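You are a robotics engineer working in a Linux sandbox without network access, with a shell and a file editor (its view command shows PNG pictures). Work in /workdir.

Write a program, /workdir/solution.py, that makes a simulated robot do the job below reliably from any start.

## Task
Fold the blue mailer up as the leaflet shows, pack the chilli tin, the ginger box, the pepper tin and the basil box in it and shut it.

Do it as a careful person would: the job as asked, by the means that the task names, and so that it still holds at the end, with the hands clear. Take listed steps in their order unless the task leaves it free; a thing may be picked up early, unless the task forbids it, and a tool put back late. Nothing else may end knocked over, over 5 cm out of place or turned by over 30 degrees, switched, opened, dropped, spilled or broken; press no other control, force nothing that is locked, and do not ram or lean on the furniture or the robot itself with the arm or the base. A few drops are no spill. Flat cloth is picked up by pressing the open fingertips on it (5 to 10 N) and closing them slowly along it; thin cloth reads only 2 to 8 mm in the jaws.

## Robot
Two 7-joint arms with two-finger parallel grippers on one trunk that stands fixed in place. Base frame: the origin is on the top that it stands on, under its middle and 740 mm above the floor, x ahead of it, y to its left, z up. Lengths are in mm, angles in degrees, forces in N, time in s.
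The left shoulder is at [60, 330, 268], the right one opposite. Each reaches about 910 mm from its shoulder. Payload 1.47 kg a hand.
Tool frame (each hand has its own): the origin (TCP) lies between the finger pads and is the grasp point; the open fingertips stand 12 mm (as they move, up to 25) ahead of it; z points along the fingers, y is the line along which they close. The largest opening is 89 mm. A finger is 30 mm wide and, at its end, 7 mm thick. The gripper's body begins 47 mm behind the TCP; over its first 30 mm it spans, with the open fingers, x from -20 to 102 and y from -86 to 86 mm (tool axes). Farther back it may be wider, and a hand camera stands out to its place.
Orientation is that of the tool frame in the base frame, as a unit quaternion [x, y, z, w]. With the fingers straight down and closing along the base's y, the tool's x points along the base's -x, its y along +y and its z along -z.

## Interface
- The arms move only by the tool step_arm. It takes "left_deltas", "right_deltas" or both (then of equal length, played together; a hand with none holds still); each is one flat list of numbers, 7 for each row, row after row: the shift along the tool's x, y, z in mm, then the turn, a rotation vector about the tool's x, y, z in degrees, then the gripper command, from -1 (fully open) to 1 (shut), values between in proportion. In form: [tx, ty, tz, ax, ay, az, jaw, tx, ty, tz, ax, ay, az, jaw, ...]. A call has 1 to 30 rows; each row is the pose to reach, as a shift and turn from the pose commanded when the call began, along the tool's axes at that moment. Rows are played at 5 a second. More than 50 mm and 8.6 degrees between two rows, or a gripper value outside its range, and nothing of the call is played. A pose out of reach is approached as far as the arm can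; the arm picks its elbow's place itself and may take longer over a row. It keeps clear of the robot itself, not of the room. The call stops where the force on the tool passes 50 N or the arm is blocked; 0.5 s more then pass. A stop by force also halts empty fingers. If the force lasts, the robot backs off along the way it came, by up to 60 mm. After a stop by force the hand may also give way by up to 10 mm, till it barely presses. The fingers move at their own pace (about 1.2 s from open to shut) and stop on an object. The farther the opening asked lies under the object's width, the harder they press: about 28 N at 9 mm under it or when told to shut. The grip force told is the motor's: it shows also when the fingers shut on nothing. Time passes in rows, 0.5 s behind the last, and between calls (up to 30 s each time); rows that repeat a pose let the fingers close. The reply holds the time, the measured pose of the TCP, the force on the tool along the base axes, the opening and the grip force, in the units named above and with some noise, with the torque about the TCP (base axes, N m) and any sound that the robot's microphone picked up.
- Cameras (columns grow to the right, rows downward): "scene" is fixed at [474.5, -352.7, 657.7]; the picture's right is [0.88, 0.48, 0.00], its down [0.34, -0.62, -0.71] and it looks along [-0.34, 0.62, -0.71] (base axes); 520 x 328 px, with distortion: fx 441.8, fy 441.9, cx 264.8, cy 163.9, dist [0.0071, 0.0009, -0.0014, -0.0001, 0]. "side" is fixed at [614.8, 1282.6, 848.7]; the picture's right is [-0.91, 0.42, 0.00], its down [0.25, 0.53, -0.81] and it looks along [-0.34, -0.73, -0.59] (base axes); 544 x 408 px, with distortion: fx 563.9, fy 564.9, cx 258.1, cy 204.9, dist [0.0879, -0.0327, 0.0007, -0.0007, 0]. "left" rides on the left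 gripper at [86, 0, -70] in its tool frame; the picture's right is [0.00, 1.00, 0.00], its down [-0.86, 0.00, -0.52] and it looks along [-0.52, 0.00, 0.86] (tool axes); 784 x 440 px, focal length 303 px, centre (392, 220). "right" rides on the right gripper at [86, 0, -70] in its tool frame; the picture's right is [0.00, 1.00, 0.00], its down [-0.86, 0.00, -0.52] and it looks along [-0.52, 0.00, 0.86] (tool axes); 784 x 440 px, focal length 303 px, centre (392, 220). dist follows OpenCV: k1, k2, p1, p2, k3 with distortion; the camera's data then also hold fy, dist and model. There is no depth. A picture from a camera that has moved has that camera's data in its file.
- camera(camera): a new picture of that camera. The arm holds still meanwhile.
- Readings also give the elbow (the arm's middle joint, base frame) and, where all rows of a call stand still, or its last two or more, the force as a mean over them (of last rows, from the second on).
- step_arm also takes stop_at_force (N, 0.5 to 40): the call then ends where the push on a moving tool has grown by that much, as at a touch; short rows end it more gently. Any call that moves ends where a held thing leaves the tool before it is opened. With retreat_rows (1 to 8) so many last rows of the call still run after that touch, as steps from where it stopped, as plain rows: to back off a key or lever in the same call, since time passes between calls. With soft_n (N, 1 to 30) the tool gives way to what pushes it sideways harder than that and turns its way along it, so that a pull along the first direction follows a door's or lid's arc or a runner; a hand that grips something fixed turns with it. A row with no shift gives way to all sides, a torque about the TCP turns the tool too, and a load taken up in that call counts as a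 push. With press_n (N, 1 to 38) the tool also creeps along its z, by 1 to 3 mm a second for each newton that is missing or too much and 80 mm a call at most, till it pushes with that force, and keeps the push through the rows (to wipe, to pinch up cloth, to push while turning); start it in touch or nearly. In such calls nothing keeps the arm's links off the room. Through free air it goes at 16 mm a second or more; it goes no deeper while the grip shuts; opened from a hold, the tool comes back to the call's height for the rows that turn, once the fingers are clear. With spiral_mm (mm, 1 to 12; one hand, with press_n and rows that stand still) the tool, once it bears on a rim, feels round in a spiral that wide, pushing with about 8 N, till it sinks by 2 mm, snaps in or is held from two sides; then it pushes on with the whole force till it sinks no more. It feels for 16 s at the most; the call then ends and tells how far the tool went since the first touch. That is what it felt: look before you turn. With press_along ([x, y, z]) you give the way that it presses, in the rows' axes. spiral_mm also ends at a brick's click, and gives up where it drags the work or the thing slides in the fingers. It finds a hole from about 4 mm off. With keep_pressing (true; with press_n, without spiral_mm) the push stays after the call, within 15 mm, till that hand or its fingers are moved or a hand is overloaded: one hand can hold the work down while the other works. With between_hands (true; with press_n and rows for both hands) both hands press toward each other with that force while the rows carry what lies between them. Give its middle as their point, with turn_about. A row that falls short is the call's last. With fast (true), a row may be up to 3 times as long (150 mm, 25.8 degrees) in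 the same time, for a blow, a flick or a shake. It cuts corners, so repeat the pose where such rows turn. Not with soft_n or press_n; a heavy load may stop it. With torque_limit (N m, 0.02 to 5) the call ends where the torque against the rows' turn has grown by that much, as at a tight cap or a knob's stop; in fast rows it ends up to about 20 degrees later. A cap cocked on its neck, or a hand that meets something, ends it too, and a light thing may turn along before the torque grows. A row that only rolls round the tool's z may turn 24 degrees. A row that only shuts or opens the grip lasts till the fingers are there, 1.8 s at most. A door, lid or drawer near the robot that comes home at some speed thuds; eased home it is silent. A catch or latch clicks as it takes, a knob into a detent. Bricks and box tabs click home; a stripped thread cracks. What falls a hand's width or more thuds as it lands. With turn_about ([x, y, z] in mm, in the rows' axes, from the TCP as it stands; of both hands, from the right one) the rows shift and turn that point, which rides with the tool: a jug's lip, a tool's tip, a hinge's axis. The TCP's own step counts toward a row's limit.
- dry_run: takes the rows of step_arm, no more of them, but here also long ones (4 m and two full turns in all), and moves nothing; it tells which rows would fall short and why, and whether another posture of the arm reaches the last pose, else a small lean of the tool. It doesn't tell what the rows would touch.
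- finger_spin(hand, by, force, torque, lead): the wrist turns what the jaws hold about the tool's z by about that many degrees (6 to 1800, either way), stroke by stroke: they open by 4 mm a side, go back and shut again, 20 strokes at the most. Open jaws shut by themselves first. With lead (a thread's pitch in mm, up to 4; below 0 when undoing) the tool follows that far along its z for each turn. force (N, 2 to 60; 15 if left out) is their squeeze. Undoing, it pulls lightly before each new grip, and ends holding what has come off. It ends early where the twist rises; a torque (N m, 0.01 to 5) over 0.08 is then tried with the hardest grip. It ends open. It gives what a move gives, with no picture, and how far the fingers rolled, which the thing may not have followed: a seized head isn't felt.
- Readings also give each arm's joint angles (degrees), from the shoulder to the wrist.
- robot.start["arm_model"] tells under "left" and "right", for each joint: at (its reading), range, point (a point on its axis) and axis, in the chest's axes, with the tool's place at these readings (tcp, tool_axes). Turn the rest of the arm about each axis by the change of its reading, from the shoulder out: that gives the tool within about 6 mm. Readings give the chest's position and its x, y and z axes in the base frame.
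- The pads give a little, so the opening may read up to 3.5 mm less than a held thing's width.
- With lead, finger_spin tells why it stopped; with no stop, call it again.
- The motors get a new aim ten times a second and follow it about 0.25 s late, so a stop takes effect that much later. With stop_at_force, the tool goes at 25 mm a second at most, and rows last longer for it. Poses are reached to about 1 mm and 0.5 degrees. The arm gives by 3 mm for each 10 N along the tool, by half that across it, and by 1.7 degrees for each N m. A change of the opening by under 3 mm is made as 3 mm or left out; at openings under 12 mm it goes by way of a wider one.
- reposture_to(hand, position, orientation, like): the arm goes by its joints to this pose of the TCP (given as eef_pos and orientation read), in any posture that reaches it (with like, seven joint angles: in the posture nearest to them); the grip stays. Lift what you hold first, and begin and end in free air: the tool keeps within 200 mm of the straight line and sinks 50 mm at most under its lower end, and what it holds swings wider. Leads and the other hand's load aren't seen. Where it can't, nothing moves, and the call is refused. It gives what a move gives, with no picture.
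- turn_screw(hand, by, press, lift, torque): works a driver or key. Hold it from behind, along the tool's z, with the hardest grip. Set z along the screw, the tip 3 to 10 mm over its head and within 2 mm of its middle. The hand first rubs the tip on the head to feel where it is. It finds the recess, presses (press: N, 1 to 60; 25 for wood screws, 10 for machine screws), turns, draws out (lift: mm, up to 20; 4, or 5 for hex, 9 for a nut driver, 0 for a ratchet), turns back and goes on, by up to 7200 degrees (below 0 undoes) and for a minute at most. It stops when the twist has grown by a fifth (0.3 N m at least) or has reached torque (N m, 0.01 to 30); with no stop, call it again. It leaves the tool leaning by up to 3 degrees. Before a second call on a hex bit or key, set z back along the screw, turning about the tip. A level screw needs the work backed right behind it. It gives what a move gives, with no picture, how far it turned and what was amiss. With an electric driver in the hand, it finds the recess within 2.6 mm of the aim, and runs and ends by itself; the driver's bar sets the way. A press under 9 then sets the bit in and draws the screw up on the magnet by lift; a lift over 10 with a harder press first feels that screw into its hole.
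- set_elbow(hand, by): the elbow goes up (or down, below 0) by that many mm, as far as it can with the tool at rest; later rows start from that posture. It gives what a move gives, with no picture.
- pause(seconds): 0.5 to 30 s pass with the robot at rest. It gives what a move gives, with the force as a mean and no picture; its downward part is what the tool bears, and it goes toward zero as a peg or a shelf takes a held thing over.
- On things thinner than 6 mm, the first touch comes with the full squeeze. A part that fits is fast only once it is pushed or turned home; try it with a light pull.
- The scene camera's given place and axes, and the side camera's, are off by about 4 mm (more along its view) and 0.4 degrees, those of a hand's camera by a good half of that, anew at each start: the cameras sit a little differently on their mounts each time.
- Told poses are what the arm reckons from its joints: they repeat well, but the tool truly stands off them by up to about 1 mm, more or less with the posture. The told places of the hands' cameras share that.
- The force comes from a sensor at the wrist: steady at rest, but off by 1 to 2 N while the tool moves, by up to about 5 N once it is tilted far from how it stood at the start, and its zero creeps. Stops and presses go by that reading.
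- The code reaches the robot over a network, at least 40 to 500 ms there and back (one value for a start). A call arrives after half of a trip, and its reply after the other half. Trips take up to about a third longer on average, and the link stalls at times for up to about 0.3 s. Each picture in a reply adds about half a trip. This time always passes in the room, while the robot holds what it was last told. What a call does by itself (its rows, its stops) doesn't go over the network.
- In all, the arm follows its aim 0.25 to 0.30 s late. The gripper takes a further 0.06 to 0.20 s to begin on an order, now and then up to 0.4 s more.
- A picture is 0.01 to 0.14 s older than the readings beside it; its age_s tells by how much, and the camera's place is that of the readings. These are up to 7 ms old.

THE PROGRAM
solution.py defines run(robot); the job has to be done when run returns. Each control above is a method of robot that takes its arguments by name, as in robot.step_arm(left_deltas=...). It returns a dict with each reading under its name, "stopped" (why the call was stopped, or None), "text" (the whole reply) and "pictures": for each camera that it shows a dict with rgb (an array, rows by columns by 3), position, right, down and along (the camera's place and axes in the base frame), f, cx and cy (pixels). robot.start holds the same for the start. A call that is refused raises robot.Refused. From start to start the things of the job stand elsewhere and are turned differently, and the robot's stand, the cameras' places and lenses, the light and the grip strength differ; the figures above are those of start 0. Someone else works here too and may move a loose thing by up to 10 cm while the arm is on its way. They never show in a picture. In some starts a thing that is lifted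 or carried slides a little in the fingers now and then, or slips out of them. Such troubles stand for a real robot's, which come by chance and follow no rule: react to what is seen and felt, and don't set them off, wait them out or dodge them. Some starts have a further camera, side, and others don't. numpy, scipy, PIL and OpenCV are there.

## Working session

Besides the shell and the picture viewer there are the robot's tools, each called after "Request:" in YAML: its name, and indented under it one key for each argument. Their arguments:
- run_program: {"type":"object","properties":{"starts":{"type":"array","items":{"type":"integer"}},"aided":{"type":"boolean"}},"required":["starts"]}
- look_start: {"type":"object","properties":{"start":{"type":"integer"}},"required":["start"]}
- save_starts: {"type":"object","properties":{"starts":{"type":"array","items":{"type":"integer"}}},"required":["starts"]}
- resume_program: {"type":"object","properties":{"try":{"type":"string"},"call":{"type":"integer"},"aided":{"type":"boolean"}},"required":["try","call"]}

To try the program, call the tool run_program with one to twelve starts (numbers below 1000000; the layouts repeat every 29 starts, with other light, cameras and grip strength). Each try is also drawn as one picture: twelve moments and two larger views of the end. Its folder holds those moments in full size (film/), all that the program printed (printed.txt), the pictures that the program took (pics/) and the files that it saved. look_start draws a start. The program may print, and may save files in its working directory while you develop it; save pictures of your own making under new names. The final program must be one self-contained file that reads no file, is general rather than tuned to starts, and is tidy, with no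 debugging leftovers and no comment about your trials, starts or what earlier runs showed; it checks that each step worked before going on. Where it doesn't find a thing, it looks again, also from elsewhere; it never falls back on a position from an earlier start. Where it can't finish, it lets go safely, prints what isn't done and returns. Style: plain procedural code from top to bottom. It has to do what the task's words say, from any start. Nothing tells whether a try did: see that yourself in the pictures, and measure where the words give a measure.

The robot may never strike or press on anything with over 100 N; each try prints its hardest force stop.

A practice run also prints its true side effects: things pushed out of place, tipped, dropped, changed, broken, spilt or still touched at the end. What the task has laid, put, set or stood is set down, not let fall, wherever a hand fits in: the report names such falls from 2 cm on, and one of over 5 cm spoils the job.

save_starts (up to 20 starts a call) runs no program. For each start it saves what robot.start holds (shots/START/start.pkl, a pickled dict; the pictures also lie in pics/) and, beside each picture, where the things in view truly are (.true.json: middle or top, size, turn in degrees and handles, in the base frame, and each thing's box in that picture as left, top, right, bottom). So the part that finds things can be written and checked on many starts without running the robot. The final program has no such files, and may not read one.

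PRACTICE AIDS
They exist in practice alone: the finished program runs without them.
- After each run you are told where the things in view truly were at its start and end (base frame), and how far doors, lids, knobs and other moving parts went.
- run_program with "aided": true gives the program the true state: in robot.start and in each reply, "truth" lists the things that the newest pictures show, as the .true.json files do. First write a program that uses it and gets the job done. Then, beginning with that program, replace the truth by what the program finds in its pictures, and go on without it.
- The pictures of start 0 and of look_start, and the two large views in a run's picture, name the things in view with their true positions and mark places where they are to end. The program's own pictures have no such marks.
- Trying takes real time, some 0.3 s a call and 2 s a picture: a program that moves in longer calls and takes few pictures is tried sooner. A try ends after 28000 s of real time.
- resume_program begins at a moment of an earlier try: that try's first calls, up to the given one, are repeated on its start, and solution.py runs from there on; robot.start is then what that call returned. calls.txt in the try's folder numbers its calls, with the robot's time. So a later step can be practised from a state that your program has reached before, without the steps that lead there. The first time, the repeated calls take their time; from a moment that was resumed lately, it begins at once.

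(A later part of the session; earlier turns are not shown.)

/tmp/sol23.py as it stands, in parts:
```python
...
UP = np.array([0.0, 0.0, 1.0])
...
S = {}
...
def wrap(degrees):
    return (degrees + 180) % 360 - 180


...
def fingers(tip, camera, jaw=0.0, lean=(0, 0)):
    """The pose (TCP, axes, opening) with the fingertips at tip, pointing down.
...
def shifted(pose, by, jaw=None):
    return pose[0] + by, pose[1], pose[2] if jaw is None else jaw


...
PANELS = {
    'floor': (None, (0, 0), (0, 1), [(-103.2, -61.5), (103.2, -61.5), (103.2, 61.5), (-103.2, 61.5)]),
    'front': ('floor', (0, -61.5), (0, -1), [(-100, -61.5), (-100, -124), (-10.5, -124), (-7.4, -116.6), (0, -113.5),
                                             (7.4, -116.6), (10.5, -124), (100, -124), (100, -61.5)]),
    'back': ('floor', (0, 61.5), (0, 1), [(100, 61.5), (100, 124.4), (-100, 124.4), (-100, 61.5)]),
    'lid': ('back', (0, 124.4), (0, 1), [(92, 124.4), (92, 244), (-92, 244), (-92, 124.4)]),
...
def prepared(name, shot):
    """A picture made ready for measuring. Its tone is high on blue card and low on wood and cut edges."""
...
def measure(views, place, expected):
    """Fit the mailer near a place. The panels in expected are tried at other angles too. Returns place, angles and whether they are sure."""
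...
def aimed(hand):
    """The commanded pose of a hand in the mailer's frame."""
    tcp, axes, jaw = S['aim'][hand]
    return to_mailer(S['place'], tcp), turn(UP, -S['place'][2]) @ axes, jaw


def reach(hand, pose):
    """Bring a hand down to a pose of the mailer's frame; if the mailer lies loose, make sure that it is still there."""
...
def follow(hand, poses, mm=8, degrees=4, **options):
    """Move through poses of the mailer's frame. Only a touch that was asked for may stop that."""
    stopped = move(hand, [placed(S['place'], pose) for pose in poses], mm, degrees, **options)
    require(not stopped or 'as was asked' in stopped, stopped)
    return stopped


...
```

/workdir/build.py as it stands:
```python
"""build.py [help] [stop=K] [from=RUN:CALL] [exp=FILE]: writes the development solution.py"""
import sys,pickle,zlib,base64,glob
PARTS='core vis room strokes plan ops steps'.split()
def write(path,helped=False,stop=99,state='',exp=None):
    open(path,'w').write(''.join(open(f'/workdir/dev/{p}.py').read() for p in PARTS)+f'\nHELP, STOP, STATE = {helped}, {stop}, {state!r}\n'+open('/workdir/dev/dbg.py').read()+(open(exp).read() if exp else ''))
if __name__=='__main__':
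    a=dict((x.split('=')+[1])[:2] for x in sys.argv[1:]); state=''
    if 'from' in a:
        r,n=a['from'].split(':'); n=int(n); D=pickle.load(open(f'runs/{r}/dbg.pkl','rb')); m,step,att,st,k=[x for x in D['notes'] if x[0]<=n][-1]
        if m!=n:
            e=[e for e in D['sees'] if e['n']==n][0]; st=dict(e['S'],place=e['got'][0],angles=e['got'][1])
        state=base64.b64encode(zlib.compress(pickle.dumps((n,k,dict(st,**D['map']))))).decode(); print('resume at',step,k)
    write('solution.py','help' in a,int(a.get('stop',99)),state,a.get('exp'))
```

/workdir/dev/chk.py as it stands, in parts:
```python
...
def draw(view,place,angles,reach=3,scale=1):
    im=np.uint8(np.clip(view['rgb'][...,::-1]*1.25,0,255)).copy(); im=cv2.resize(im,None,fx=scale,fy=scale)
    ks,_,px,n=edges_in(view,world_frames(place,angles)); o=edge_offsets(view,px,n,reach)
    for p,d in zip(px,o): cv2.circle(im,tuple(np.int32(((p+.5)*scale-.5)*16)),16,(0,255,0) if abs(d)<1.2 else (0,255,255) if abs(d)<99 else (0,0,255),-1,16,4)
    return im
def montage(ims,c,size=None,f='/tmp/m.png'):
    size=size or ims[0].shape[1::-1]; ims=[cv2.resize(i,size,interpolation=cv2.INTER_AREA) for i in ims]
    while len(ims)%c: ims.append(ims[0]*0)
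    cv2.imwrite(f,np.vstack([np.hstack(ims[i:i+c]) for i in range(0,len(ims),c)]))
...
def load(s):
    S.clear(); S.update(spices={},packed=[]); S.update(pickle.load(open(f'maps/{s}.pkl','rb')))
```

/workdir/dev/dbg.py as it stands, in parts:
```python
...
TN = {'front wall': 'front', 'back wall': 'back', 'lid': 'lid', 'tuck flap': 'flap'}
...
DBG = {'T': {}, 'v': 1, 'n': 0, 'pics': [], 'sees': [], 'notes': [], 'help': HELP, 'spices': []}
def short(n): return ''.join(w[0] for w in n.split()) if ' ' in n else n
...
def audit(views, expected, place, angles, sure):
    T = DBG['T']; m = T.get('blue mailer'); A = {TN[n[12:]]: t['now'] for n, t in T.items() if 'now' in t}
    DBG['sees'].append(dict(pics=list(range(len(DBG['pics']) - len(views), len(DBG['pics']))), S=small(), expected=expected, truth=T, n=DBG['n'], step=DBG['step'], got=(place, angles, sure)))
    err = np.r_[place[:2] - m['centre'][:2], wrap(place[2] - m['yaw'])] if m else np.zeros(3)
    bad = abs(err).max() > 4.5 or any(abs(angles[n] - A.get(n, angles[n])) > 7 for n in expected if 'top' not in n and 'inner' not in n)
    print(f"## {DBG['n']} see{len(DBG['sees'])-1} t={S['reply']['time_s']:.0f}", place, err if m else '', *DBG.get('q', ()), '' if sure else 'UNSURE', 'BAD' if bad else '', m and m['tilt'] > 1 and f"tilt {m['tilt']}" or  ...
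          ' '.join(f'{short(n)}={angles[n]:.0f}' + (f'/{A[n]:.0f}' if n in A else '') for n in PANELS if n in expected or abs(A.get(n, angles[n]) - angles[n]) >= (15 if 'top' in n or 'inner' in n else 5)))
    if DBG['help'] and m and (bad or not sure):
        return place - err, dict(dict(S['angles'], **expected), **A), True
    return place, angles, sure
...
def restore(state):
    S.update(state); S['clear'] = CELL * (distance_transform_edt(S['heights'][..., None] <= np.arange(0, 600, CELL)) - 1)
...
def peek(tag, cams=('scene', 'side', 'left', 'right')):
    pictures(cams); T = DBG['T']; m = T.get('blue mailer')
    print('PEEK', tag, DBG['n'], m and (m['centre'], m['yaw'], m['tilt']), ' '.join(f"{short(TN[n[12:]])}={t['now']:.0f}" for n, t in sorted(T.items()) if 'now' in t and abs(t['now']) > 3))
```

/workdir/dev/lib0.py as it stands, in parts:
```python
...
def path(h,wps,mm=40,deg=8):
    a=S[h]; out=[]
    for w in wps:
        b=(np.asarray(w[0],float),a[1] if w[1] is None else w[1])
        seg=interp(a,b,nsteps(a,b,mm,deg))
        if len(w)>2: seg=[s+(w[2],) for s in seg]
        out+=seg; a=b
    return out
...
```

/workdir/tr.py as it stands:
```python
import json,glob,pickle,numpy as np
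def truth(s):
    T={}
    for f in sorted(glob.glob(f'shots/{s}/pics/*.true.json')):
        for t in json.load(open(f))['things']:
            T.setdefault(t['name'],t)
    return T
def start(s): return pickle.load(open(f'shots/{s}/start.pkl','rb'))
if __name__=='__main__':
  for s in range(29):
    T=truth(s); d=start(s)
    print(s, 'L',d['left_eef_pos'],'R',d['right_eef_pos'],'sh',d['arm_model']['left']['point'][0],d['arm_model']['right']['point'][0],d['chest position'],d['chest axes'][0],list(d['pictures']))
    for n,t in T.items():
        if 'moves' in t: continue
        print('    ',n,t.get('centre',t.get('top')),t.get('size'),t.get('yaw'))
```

```bash
cd /workdir; d=$(ls -d runs/* | tail -1); cat $d/log.txt $d/moves.txt | cut -c1-130
```

```text
PEEK (110, 162, 91) 339 ([231.0, 132.0, 2.0], 48.0, 0) lfe=88 li=17 lo=40 lt=26 rbe=82 rfe=85
PEEK (90, 142, 87) 341 ([231.0, 132.0, 2.0], 48.0, 0) lbe=86 lfe=88 li=19 lo=48 lt=31 rbe=82 rfe=85
PEEK (76, 128, 79) 343 ([231.0, 132.0, 2.0], 48.0, 0) lbe=87 lfe=88 li=22 lo=56 lt=39 rbe=82 rfe=85
PEEK (69, 121, 70) 345 ([231.0, 132.0, 2.0], 48.0, 0) lbe=87 lfe=88 li=28 lo=57 lt=54 rbe=82 rfe=85
PEEK (65, 117, 62) 347 ([231.0, 132.0, 2.0], 48.0, 0) lbe=87 lfe=88 li=34 lo=55 lt=74 rbe=82 rfe=85
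PEEK (60, 112, 55) 349 ([231.0, 132.0, 2.0], 48.0, 0) lbe=89 lfe=88 li=24 lo=55 lt=89 rbe=82 rfe=85
PEEK (54, 106, 50) 351 ([234.0, 136.0, 2.0], 48.0, 0) lbe=90 lfe=90 li=17 lo=56 lt=95 rbe=86 rfe=89
PEEK (54, 106, 45) 353 ([234.0, 136.0, 2.0], 48.0, 0) lbe=91 lfe=90 li=11 lo=56 lt=100 rbe=86 rfe=89
PEEK (62, 106, 40) 355 ([234.0, 136.0, 2.0], 48.0, 0) lbe=91 lfe=91 lo=55 lt=109 rbe=86 rfe=89
  #356 t=545 r  tip [-87.3 -12.3  57.7] F [-0.1  1.2  1.1] oF [ 1.  -0.5  3.9] op 38.8 stopped in row 3 (right hand): the force on
FAILED stopped in row 3 (right hand): the force on the tool passed its limit at 56 N (the readings are from after the stop); the c
end 356 545.0 1
  #335 t=528 l  tip [102.3   2.7  43.9] F [ 1.2 -0.7  4. ] oF [-0.1  0.3  0. ] op 20.8   [ 20 -21   8 167   4  35  72]
  #336 t=531 r reach>travel>go>swing tip [-216.2  -13.5   84.8] F [-0.1  0.3  0.2] oF [ 1.2 -0.7  4.1] op 72.0   [ 79 -22   3 161 
  #337 t=532 r reach>travel>go tip [-216.1  -13.6   80.2] F [0.2 0.3 0.2] oF [ 1.1 -0.8  4.2] op 52.0   [ 79 -22   3 161   1  40 1
  #338 t=534 r  tip [-135.9  -14.1   90.9] F [-0.4  0.4 -0.1] oF [ 0.8 -0.5  4.7] op 52.0   [ 75 -10   0 148   0  41 117]
  #340 t=536 r  tip [-115.6  -13.7   87.3] F [-0.7  0.3  0.3] oF [ 0.8 -0.5  4.6] op 52.0   [ 74  -6   0 145   0  41 116]
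  #342 t=537 r  tip [-102.1  -14.2   79.3] F [-1.2  0.9  1.4] oF [ 0.7 -0.6  4.6] op 52.0   [ 74  -2   0 143   0  39 115]
  #344 t=538 r  tip [-94.8 -13.4  71.9] F [-1.4  0.7  3.3] oF [ 0.8 -0.8  4.5] op 52.5   [ 73   0   0 142   0  38 114]
  #346 t=539 r  tip [-91.  -13.5  63.5] F [-1.6  0.7  3.7] oF [ 0.8 -0.6  4.5] op 52.5   [ 73   1   0 141   0  37 114]
  #348 t=540 r  tip [-88.1 -13.4  60.3] F [-8.2 -1.3 13. ] oF [ 1.2 -0.6  4.5] op 54.5   [ 73   2   0 140   0  37 113]
  #350 t=542 r  tip [-81.5 -12.6  59.8] F [-11.3  -2.1  22.1] oF [ 1.1 -0.6  4.8] op 56.0   [ 72   3   0 138   0  38 113]
  #352 t=542 r  tip [-80.8 -12.4  59.1] F [-12.6  -4.3  30.9] oF [ 1.3 -0.6  4.6] op 56.8   [ 72   4   0 138   1  38 112]
  #354 t=544 r  tip [-84.5 -12.5  58.5] F [-15.4  -6.2  41.3] oF [ 1.3 -0.6  4.6] op 48.8   [ 72   3   0 139   1  38 112]
  #356 t=545 r  tip [-87.3 -12.3  57.7] F [-0.1  1.2  1.1] oF [ 1.  -0.5  3.9] op 38.8 stopped in row 3 (right hand): the force on
```

```bash
cd /workdir && sed -i 's/got=(place, angles, sure)/got=(place, dict(angles), sure)/' dev/dbg.py && cat > /tmp/x1.py <<'EOF'
def main():
    hand, s = 'right', -1
    S['angles'].update({'left outer': 40, 'left top': 26, 'left inner': 17})
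    tips = [(u, u + 48, z) for u, z in ((190, 84), (150, 88), (110, 94), (90, 92), (76, 85), (69, 74), (68, 62), (63, 56),
                                        (58, 52), (58, 46))] + [(62, 106, 41), (66, 106, 37), (71, 106, 33), (76, 106, 30)]
    stroke = [fingers([s * (inner + outer) / 2, -14, z], 270, outer - inner) for inner, outer, z in tips]
    reach(hand, stroke[0])
    for k in range(2, 11):
        follow(hand, stroke[k - (k == 2):k + 1], 10)
        peek(tips[k], ('right',))
    follow(hand, stroke[11:] + [shifted(stroke[-1], -14 * UP)], 6)
    peek('rolled')
    for inner in (80, 88, 95):
        follow(hand, [fingers([s * (105 + inner) / 2, -14, 16], 270, 96 - inner)] * 4, 3)
    peek('squeezed')
    follow(hand, [shifted(aimed(hand), -10 * UP)], 1.5, stop_at_force=25)
    peek('pushed')
    follow(hand, [shifted(aimed(hand), 0, jaw) for jaw in (14, 14, 14, 30, 30)])
    follow(hand, [fingers([s * 100, -14, 82], 270, 30)], 25)
    peek('up')
EOF
python build.py help from=036_start5:333 exp=/tmp/x1.py
```

```text
resume at roll_first_wall 7
```

Request:
resume_program:
  try: "036_start5"
  call: 333
  aided: true

```text
start 5: the program ran to its end; ended at 560 s after 46 calls; force stops 0; side effects: parcel right front ear is still touched; parcel right back ear is still touched; parcel right dust is still touched; picture: runs/040_start5/film.png
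truly, at the start (base frame, mm): blue mailer middle [229.0, 147.0, 2.0], turned 108.0 degrees; chilli tin middle [225.0, 520.0, 15.0], turned 89.0 degrees; blue mailer inside top [225.0, 146.0, 3.0], turned 108.0 degrees; ginger box middle [145.0, 522.0, 15.0], turned 89.0 degrees; pepper tin middle [65.0, 524.0, 15.0], turned 89.0 degrees; basil box middle [-15.0, 526.0, 15.0], turned 89.0 degrees; green napkin middle [153.0, 786.0, 18.0], its own corners [[183.0, 770.0, 1.0], [193.0, 891.0, 10.0], [57.0, 781.0, 51.0], [83.0, 709.0, 1.0]], 30% lying open; blue mailer left front ear middle [355.0, 53.0, 2.0], turned to -0.0 degrees (shut 90.0, open 0.0); blue mailer left wall top middle [281.0, -15.0, 2.0], turned to 0.0 degrees (shut 90.0, open 0.0); blue mailer left outer wall middle [270.0, 18.0, 2.0], turned to 0.0 degrees (shut 90.0, open 0.0); blue mailer left inner wall middle [291.0, -48.0, 2.0], turned to 0.0 degrees (shut 90.0, open 0.0); blue mailer front wall middle [318.0, 175.0, 2.0], turned to 0.0 degrees (shut 90.0, open 0.0); blue checked towel middle [-126.0, 793.0, 16.0], its own corners [[8.0, 782.0, 1.0], [-37.0, 856.0, 5.0], [-266.0, 781.0, 3.0], [-164.0, 656.0, 1.0]], 30% lying open; white parts tray middle [105.0, 523.0, 6.0], turned 89.0 degrees; blue mailer left back ear middle [181.0, -2.0, 2.0], turned to 0.0 degrees (shut 90.0, open 0.0); blue mailer back wall middle [141.0, 119.0, 2.0], turned to -0.0 degrees (shut 90.0, open 0.0)
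truly, at the end (base frame, mm): blue mailer middle [228.0, 129.0, 2.0], turned 48.0 degrees; chilli tin middle [225.0, 520.0, 15.0], turned 89.0 degrees; blue mailer inside top [225.0, 132.0, 3.0], turned 48.0 degrees; ginger box middle [145.0, 522.0, 15.0], turned 89.0 degrees; pepper tin middle [65.0, 524.0, 15.0], turned 89.0 degrees; basil box middle [-15.0, 526.0, 15.0], turned 89.0 degrees; blue mailer left inner wall middle [153.0, 45.0, 68.0], turned to 64.2 degrees (shut 90.0, open 0.0); blue mailer right front ear middle [326.0, 184.0, 33.0], turned to 78.4 degrees (shut 90.0, open 0.0); blue mailer right back ear middle [274.0, 231.0, 31.0], turned to 76.2 degrees (shut 90.0, open 0.0); blue mailer left wall top middle [134.0, 23.0, 55.0], turned to 45.1 degrees (shut 90.0, open 0.0); blue mailer right outer wall middle [318.0, 230.0, 2.0], turned to 0.9 degrees (shut 90.0, open 0.0); blue mailer left front ear middle [188.0, 31.0, 33.0], turned to 88.4 degrees (shut 90.0, open 0.0); blue mailer left lid wing middle [108.0, 83.0, 126.0], turned to -1.3 degrees (shut 90.0, open 0.0); blue mailer right lid wing middle [262.0, 254.0, 125.0], turned to 0.2 degrees (shut 90.0, open 0.0); blue mailer left outer wall middle [146.0, 37.0, 27.0], turned to 51.5 degrees (shut 90.0, open 0.0); blue mailer left back ear middle [137.0, 76.0, 31.0], turned to 88.3 degrees (shut 90.0, open 0.0)
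truly, parts that move: blue mailer left front ear turns from 90 (shut) to 0 (open) degrees: -0 at the start, -0 to 89.6 on the way, 88.4 at the end; blue mailer left wall top turns from 90 (shut) to 0 (open) degrees: 0 at the start, 0 to 79.3 on the way, 45.1 at the end; blue mailer left outer wall turns from 90 (shut) to 0 (open) degrees: 0 at the start, 0 to 90 on the way, 51.5 at the end; blue mailer left inner wall turns from 90 (shut) to 0 (open) degrees: 0 at the start, 0 to 111.1 on the way, 64.2 at the end; blue mailer front wall turns from 90 (shut) to 0 (open) degrees: 0 at the start, 0 to 92.2 on the way, 88.2 at the end; blue mailer left back ear turns from 90 (shut) to 0 (open) degrees: 0 at the start, 0 to 89.5 on the way, 88.3 at the end; blue mailer back wall turns from 90 (shut) to 0 (open) degrees: -0 at the start, -0 to 92.2 on the way, 92.2 at the end; blue mailer right front ear turns from 90 (shut) to 0 (open) degrees: 84.2 at the start, 78.4 to 84.3 on the way, 78.4 at the end
```

```bash
cd /workdir; d=$(ls -d runs/* | tail -1); cat $d/log.txt $d/moves.txt | cut -c1-150
```

```text
PEEK (110, 158, 94) 339 ([231.0, 132.0, 2.0], 48.0, 0) lfe=89 li=21 lo=71 lt=35 rbe=82 rfe=84
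PEEK (90, 138, 92) 341 ([231.0, 132.0, 2.0], 48.0, 0) lfe=89 li=24 lo=77 lt=41 rbe=82 rfe=84
PEEK (76, 124, 85) 343 ([231.0, 132.0, 2.0], 48.0, 0) lbe=89 lfe=89 li=29 lw=-3 lo=80 lt=48 rbe=82 rfe=84
PEEK (69, 117, 74) 345 ([231.0, 132.0, 2.0], 48.0, 0) lbe=89 lfe=89 li=34 lo=81 lt=56 rbe=82 rfe=84
PEEK (68, 116, 62) 347 ([231.0, 132.0, 2.0], 48.0, 0) lbe=89 lfe=89 li=37 lo=81 lt=67 rbe=82 rfe=84
PEEK (63, 111, 56) 349 ([231.0, 132.0, 2.0], 48.0, 0) lbe=89 lfe=89 li=40 lo=82 lt=71 rbe=82 rfe=84
PEEK (58, 106, 52) 351 ([231.0, 132.0, 2.0], 48.0, 0) lbe=90 lfe=90 li=39 lo=87 lt=73 rbe=82 rfe=84
PEEK (58, 106, 46) 353 ([231.0, 132.0, 2.0], 48.0, 0) lbe=90 lfe=90 li=40 lo=88 lt=78 rbe=82 rfe=84
PEEK (62, 106, 41) 355 ([231.0, 132.0, 2.0], 48.0, 0) lbe=90 lfe=90 li=48 lo=88 lt=79 rbe=82 rfe=84
PEEK rolled 361 ([231.0, 132.0, 2.0], 48.0, 0) front=89 lbe=90 lfe=90 li=78 lo=88 lt=79 rbe=81 rfe=83
PEEK squeezed 368 ([232.0, 133.0, 2.0], 48.0, 0) front=88 lfe=90 li=111 lo=90 lt=69 rbe=81 rfe=84
PEEK pushed 373 ([232.0, 133.0, 2.0], 48.0, 0) front=88 lfe=90 li=111 lo=90 lt=69 rbe=81 rfe=84
PEEK up 379 ([228.0, 129.0, 2.0], 48.0, 0) lbe=88 lfe=88 li=64 lo=52 lt=45 rbe=76 rfe=78
end 379 559.1 1
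  #335 t=528 r reach>travel>go tip [-70.3 -90.6 151.2] F [-0.1  0.2  0.4] oF [ 1.4 -0.1 12.9] op 72.0   [ 57  -9   3 137   0  52  12]
  #336 t=530 r reach>travel>go>swing tip [-214.5  -13.6  151. ] F [0.  0.1 0.1] oF [ 1.5 -0.  12.8] op 72.0   [ 81 -31   0 155   0  55 124]
  #337 t=532 r reach>travel>go tip [-214.5  -14.2   83.3] F [-0.3  0.   0.1] oF [ 0.9 -0.1 13. ] op 48.0   [ 80 -23   2 161   1  42 123]
  #338 t=534 r  tip [-134.2  -14.4   94. ] F [-0.8  0.   0.3] oF [ 1.3 -0.4 12.7] op 48.0   [ 76 -10  -1 147   0  42 117]
  #340 t=536 r  tip [-113.6  -13.7   92. ] F [-1.3  0.8  0.8] oF [ 1.1 -0.1 12.9] op 47.5   [ 75  -6  -1 144   0  42 116]
  #342 t=537 r  tip [-100.   -14.    85.1] F [-1.7 -0.5  1.4] oF [ 0.9 -0.1 12.7] op 48.0   [ 75  -3  -2 142   0  41 115]
  #344 t=538 r  tip [-92.8 -14.   74.9] F [-1.2  0.5  2.1] oF [ 0.9  0.2 13.1] op 48.0   [ 74   0  -2 141   0  39 114]
  #346 t=539 r  tip [-91.5 -14.   63.5] F [-0.4 -0.2  3.7] oF [ 1.   0.1 13. ] op 48.5   [ 74   0  -2 142   0  37 114]
  #348 t=540 r  tip [-88.3 -14.   56.7] F [-3.4  0.   4.2] oF [ 0.8 -0.1 13. ] op 49.2   [ 74   2  -2 141   0  36 114]
  #350 t=541 r  tip [-82.8 -13.8  52.9] F [-2.6  0.2  2.8] oF [ 0.9 -0.1 13.3] op 48.8   [ 74   3  -2 140   0  35 113]
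  #352 t=542 r  tip [-82.3 -13.8  47.5] F [-0.6  0.4  2.6] oF [ 0.8 -0.  13. ] op 48.5   [ 74   4  -2 140   0  34 113]
  #354 t=543 r  tip [-84.  -13.6  41.6] F [0.2 0.6 2.7] oF [ 0.8 -0.  13.1] op 44.5   [ 74   5  -2 141   0  33 114]
  #356 t=545 r  tip [-91.2 -14.1  19.6] F [0.9 0.5 1. ] oF [ 0.6 -0.2  4.6] op 30.0 stopped in row 6 (right hand): the held thing left the tool  [ 74 
  #357 t=546 r  tip [-90.3 -13.9  16.7] F [0.6 0.2 1.3] oF [ 0.5 -0.2  4.8] op 30.0   [ 74   8  -1 142   0  29 114]
  #362 t=549 r  tip [-94.3 -14.1  15.5] F [-4.3  0.8  2.9] oF [ 1.  -0.3  5. ] op 19.2   [ 74   7  -1 143   0  29 114]
  #363 t=550 r  tip [-97.4 -14.1  15.7] F [-2.5  0.4  0.9] oF [ 1.  -0.4  5.3] op 10.5   [ 74   7  -1 144   0  29 114]
  #364 t=552 r  tip [-97.9 -13.7  16. ] F [2.8 0.1 0.7] oF [ 0.3 -0.5  5.5] op 9.2   [ 74   7  -1 144   0  28 115]
  #369 t=554 r  tip [-98.1 -13.6  15.9] F [-5.9 -4.9 23.2] oF [ 0.6 -0.2  5.6] op 9.2   [ 74   7  -1 144   0  28 115]
  #374 t=558 r  tip [-97.9 -13.7  16. ] F [0.7 0.1 0.5] oF [ 0.8 -0.3  5.6] op 29.5   [ 74   7  -1 144   0  28 115]
  #375 t=559 r  tip [-99.8 -13.8  82. ] F [-0.   0.5  0. ] oF [ 0.5 -0.4  5.2] op 29.5   [ 73  -3   0 142   0  40 115]
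```

```bash
cd /workdir && cat > /tmp/x1.py <<'EOF'
def main():
    hand, s = 'right', -1
    S['angles'].update({'left outer': 40, 'left top': 26, 'left inner': 17})
    tips = [(u, u + 54, z) for u, z in ((190, 84), (150, 88), (110, 94), (90, 92), (76, 85), (69, 74), (67, 61), (60, 55),
                                        (52, 52), (52, 47))] + [(60, 106, 42), (66, 106, 37), (71, 106, 33), (76, 106, 30), (76, 106, 28)]
    stroke = [fingers([s * (inner + outer) / 2, -14, z], 270, outer - inner) for inner, outer, z in tips]
    reach(hand, stroke[0])
    follow(hand, stroke[:4], 20)
    follow(hand, stroke[4:], 6)
    peek('rolled', ['right'])
    for inner, outer in ((84, 105), (92, 104), (97.5, 102.5)):
        follow(hand, [fingers([s * (outer + inner) / 2, -14, 28], 270, outer - inner)] * 3, 3)
        print(S['reply'][hand + '_grip_force'])
    peek('squeezed', ['right'])
    for k in range(3):
        follow(hand, [shifted(aimed(hand), -7 * UP)], 2, stop_at_force=38)
        peek('pushed', ['right'])
    follow(hand, [shifted(aimed(hand), 0, jaw) for jaw in (14, 14, 14, 30, 30)])
    peek('open', ['right'])
    follow(hand, [fingers([s * 100, -14, 82], 270, 30)], 25)
    peek('up')
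EOF
python build.py help from=036_start5:333 exp=/tmp/x1.py
```

```text
resume at roll_first_wall 7
```

Request:
resume_program:
  try: "036_start5"
  call: 333
  aided: true

```text
start 5: the program ran to its end; ended at 556 s after 25 calls; force stops 0; side effects: parcel right front ear is still touched; parcel right back ear is still touched; picture: runs/041_start5/film.png
truly, at the start (base frame, mm): blue mailer middle [229.0, 147.0, 2.0], turned 108.0 degrees; chilli tin middle [225.0, 520.0, 15.0], turned 89.0 degrees; blue mailer inside top [225.0, 146.0, 3.0], turned 108.0 degrees; ginger box middle [145.0, 522.0, 15.0], turned 89.0 degrees; pepper tin middle [65.0, 524.0, 15.0], turned 89.0 degrees; basil box middle [-15.0, 526.0, 15.0], turned 89.0 degrees; green napkin middle [153.0, 786.0, 18.0], its own corners [[183.0, 770.0, 1.0], [193.0, 891.0, 10.0], [57.0, 781.0, 51.0], [83.0, 709.0, 1.0]], 30% lying open; blue mailer left front ear middle [355.0, 53.0, 2.0], turned to -0.0 degrees (shut 90.0, open 0.0); blue mailer left wall top middle [281.0, -15.0, 2.0], turned to 0.0 degrees (shut 90.0, open 0.0); blue mailer left outer wall middle [270.0, 18.0, 2.0], turned to 0.0 degrees (shut 90.0, open 0.0); blue mailer left inner wall middle [291.0, -48.0, 2.0], turned to 0.0 degrees (shut 90.0, open 0.0); blue mailer front wall middle [318.0, 175.0, 2.0], turned to 0.0 degrees (shut 90.0, open 0.0); blue checked towel middle [-126.0, 793.0, 16.0], its own corners [[8.0, 782.0, 1.0], [-37.0, 856.0, 5.0], [-266.0, 781.0, 3.0], [-164.0, 656.0, 1.0]], 30% lying open; white parts tray middle [105.0, 523.0, 6.0], turned 89.0 degrees; blue mailer left back ear middle [181.0, -2.0, 2.0], turned to 0.0 degrees (shut 90.0, open 0.0); blue mailer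 back wall middle [141.0, 119.0, 2.0], turned to -0.0 degrees (shut 90.0, open 0.0)
truly, at the end (base frame, mm): blue mailer middle [231.0, 132.0, 2.0], turned 48.0 degrees; chilli tin middle [225.0, 520.0, 15.0], turned 89.0 degrees; blue mailer inside top [228.0, 135.0, 3.0], turned 48.0 degrees; ginger box middle [145.0, 522.0, 15.0], turned 89.0 degrees; pepper tin middle [65.0, 524.0, 15.0], turned 89.0 degrees; basil box middle [-15.0, 526.0, 15.0], turned 89.0 degrees; blue mailer left wall top middle [165.0, 57.0, 66.0], turned to 71.5 degrees (shut 90.0, open 0.0); blue mailer right front ear middle [326.0, 186.0, 32.0], turned to 83.8 degrees (shut 90.0, open 0.0); blue mailer right back ear middle [275.0, 232.0, 31.0], turned to 80.6 degrees (shut 90.0, open 0.0); blue mailer left inner wall middle [167.0, 60.0, 36.0], turned to 107.5 degrees (shut 90.0, open 0.0); blue mailer left outer wall middle [163.0, 55.0, 33.0], turned to 89.8 degrees (shut 90.0, open 0.0); blue mailer right outer wall middle [321.0, 233.0, 2.0], turned to 0.0 degrees (shut 90.0, open 0.0); blue mailer left lid wing middle [109.0, 86.0, 125.0], turned to -1.2 degrees (shut 90.0, open 0.0); blue mailer left front ear middle [191.0, 34.0, 32.0], turned to 89.6 degrees (shut 90.0, open 0.0); blue mailer right lid wing middle [263.0, 258.0, 125.0], turned to 0.3 degrees (shut 90.0, open 0.0); blue mailer right wall top middle [344.0, 259.0, 2.0], turned to 0.0 degrees (shut 90.0, open 0.0)
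truly, parts that move: blue mailer left front ear turns from 90 (shut) to 0 (open) degrees: -0 at the start, -0 to 89.8 on the way, 89.6 at the end; blue mailer left wall top turns from 90 (shut) to 0 (open) degrees: 0 at the start, 0 to 72.4 on the way, 71.5 at the end; blue mailer left outer wall turns from 90 (shut) to 0 (open) degrees: 0 at the start, 0 to 90.3 on the way, 89.8 at the end; blue mailer left inner wall turns from 90 (shut) to 0 (open) degrees: 0 at the start, 0 to 111 on the way, 107.5 at the end; blue mailer front wall turns from 90 (shut) to 0 (open) degrees: 0 at the start, 0 to 92.2 on the way, 92.2 at the end; blue mailer left back ear turns from 90 (shut) to 0 (open) degrees: 0 at the start, 0 to 89.8 on the way, 89.6 at the end; blue mailer back wall turns from 90 (shut) to 0 (open) degrees: -0 at the start, -0 to 92.2 on the way, 92.2 at the end; blue mailer right front ear turns from 90 (shut) to 0 (open) degrees: 84.2 at the start, 83.8 to 84.3 on the way, 83.8 at the end
```

```bash
cd /workdir; d=$(ls -d runs/* | tail -1); cat $d/log.txt $d/moves.txt | cut -c1-150
```

```text
PEEK rolled 341 ([231.0, 132.0, 2.0], 48.0, 0) lbe=90 lfe=89 li=80 lo=88 lt=72 rbe=81 rfe=84
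1.7
2.4
18.6
PEEK squeezed 345 ([231.0, 132.0, 2.0], 48.0, 0) lbe=90 lfe=90 li=111 lo=90 lt=69 rbe=81 rfe=84
PEEK pushed 347 ([231.0, 132.0, 2.0], 48.0, 0) lbe=90 lfe=90 li=111 lo=90 lt=69 rbe=81 rfe=84
PEEK pushed 349 ([231.0, 132.0, 2.0], 48.0, 0) lbe=90 lfe=90 li=109 lo=90 lt=71 rbe=81 rfe=84
PEEK pushed 351 ([231.0, 132.0, 2.0], 48.0, 0) lbe=90 lfe=90 li=108 lo=90 lt=72 rbe=81 rfe=84
PEEK open 353 ([231.0, 132.0, 2.0], 48.0, 0) lbe=90 lfe=90 li=108 lo=90 lt=72 rbe=81 rfe=84
PEEK up 358 ([231.0, 132.0, 2.0], 48.0, 0) lbe=90 lfe=90 li=108 lo=90 lt=72 rbe=81 rfe=84
end 358 555.2 1
  #335 t=528 r reach>travel>go tip [-70.6 -90.8 151.4] F [0.  0.3 0.1] oF [ 1.6 -0.2 12.7] op 72.0   [ 57  -9   3 137   0  52  12]
  #336 t=531 r reach>travel>go>swing tip [-217.2  -14.2  150.8] F [-0.2  0.2  0.2] oF [ 1.2 -0.1 12.7] op 72.0   [ 82 -32   0 156   0  55 124]
  #337 t=532 r reach>travel>go tip [-217.   -13.8   83.9] F [-0.4  0.3  0.1] oF [ 1.1 -0.1 12.8] op 54.0   [ 81 -23   2 161   1  41 124]
  #338 t=534 r  tip [-116.8  -13.7   92.2] F [-1.3  0.3  0.8] oF [ 1.  -0.2 12.8] op 53.5   [ 76  -7  -1 145   0  41 116]
  #339 t=539 r  tip [-90.5 -13.6  28.8] F [0.  0.4 1. ] oF [0.6 0.1 4.8] op 30.5 stopped in row 19 (right hand): the held thing left the tool  [ 74   
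  #340 t=540 r  tip [-90.2 -13.6  28.9] F [0.1 0.5 0.3] oF [ 0.6 -0.   4.9] op 30.5   [ 74   5  -1 143   0  30 114]
  #342 t=541 r  tip [-93.9 -14.3  28.3] F [-0.4  0.   0.2] oF [ 0.8 -0.2  5. ] op 21.2   [ 74   5  -1 143   0  30 114]
  #343 t=543 r  tip [-97.6 -14.3  28.6] F [-1.5  0.2  0.5] oF [ 0.8 -0.2  5. ] op 12.8   [ 74   5  -1 144   0  30 114]
  #344 t=545 r  tip [-99.1 -14.1  28.7] F [ 2.3 -0.3  2.3] oF [ 0.8 -0.3  5. ] op 9.2   [ 74   4  -1 144   0  30 114]
  #346 t=547 r  tip [-99.  -14.   28.7] F [-4.7 -4.  19.7] oF [ 0.8 -0.2  4.8] op 9.2   [ 74   4  -1 144   0  30 114]
  #348 t=549 r  tip [-98.9 -13.   20.7] F [-3.5 -0.9 15.9] oF [ 0.9 -0.3  4.9] op 9.2   [ 74   6  -1 144   0  29 114]
  #350 t=550 r  tip [-98.7 -12.5  14.1] F [-3.5  0.3 16.6] oF [ 1.  -0.3  4.7] op 9.2   [ 74   7  -1 144   0  27 114]
  #352 t=554 r  tip [-99.2 -12.7  13.7] F [-0.2  0.4  0.1] oF [ 0.8 -0.2  5. ] op 29.5   [ 74   7  -1 144   0  27 114]
  #354 t=555 r  tip [-99.4 -13.9  82.4] F [-0.1  0.1 -0.1] oF [ 1.  -0.2  5.2] op 29.5   [ 73  -3   0 142   0  40 114]
```

```bash
cd /workdir && cat >> dev/chk.py <<'EOF'
class Run:
    def __init__(s,name):
        s.dir=glob.glob(f'runs/{name}')[0]; s.D=pickle.load(open(s.dir+'/dbg.pkl','rb'))
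        s.files=sorted(glob.glob(s.dir+'/pics/*.png'),key=lambda f:int(os.path.basename(f).split('_')[0]))[-len(s.D['pics']):]
    def view(s,k):
        name,meta,reply,n=s.D['pics'][k]; assert name in os.path.basename(s.files[k]); S['reply']=reply
        return prepared(name,dict(meta,rgb=cv2.imread(s.files[k])[...,::-1]))
    def at(s,i):
        e=s.D['sees'][i]
        if S.get('run')!=s.dir: S.clear(); restore(dict(s.D['map'],run=s.dir))
        S.update(copy.deepcopy(e['S'])); m=e['truth'].get('blue mailer')
        return e,[s.view(k) for k in e['pics']],m and np.r_[m['centre'][:2],S['place'][2]+wrap(m['yaw']-S['place'][2])],{TN[n[12:]]:t['now'] for n,t in e['truth'].items() if 'now' in t}
EOF
cat > sv.py <<'EOF'
"""sv.py RUN i: draw a recorded see"""
exec(open('dev/chk.py').read())
R=Run(sys.argv[1]); e,V,P,A=R.at(int(sys.argv[2])); p,a,sure=measure(V,S['place'],e['expected'])
print(p,P,sure,DBG['q'],{short(n):(round(a[n]),A.get(n)) for n in PANELS if abs(a[n])>3 or abs(A.get(n,0))>3})
if len(sys.argv)>3: p,a=P,dict(a,**A)
montage([draw(v,p,a,scale=2) for v in V],2,(700,420))
EOF
export OMP_NUM_THREADS=1 OPENBLAS_NUM_THREADS=1; python sv.py 036_start5 22
```

```text
[295.9 -43.4 268.9] [292. -42. 268.] True ['s0.8 429/607', '30/65', '5/5', '93/96'] {'front': (89, 89.3), 'back': (70, None), 'flap': (3, None), 'lfe': (88, 88.4), 'lbe': (85, 84.0), 'lo': (42, None), 'lt': (28, 27.2), 'li': (17, 17.6)}
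```

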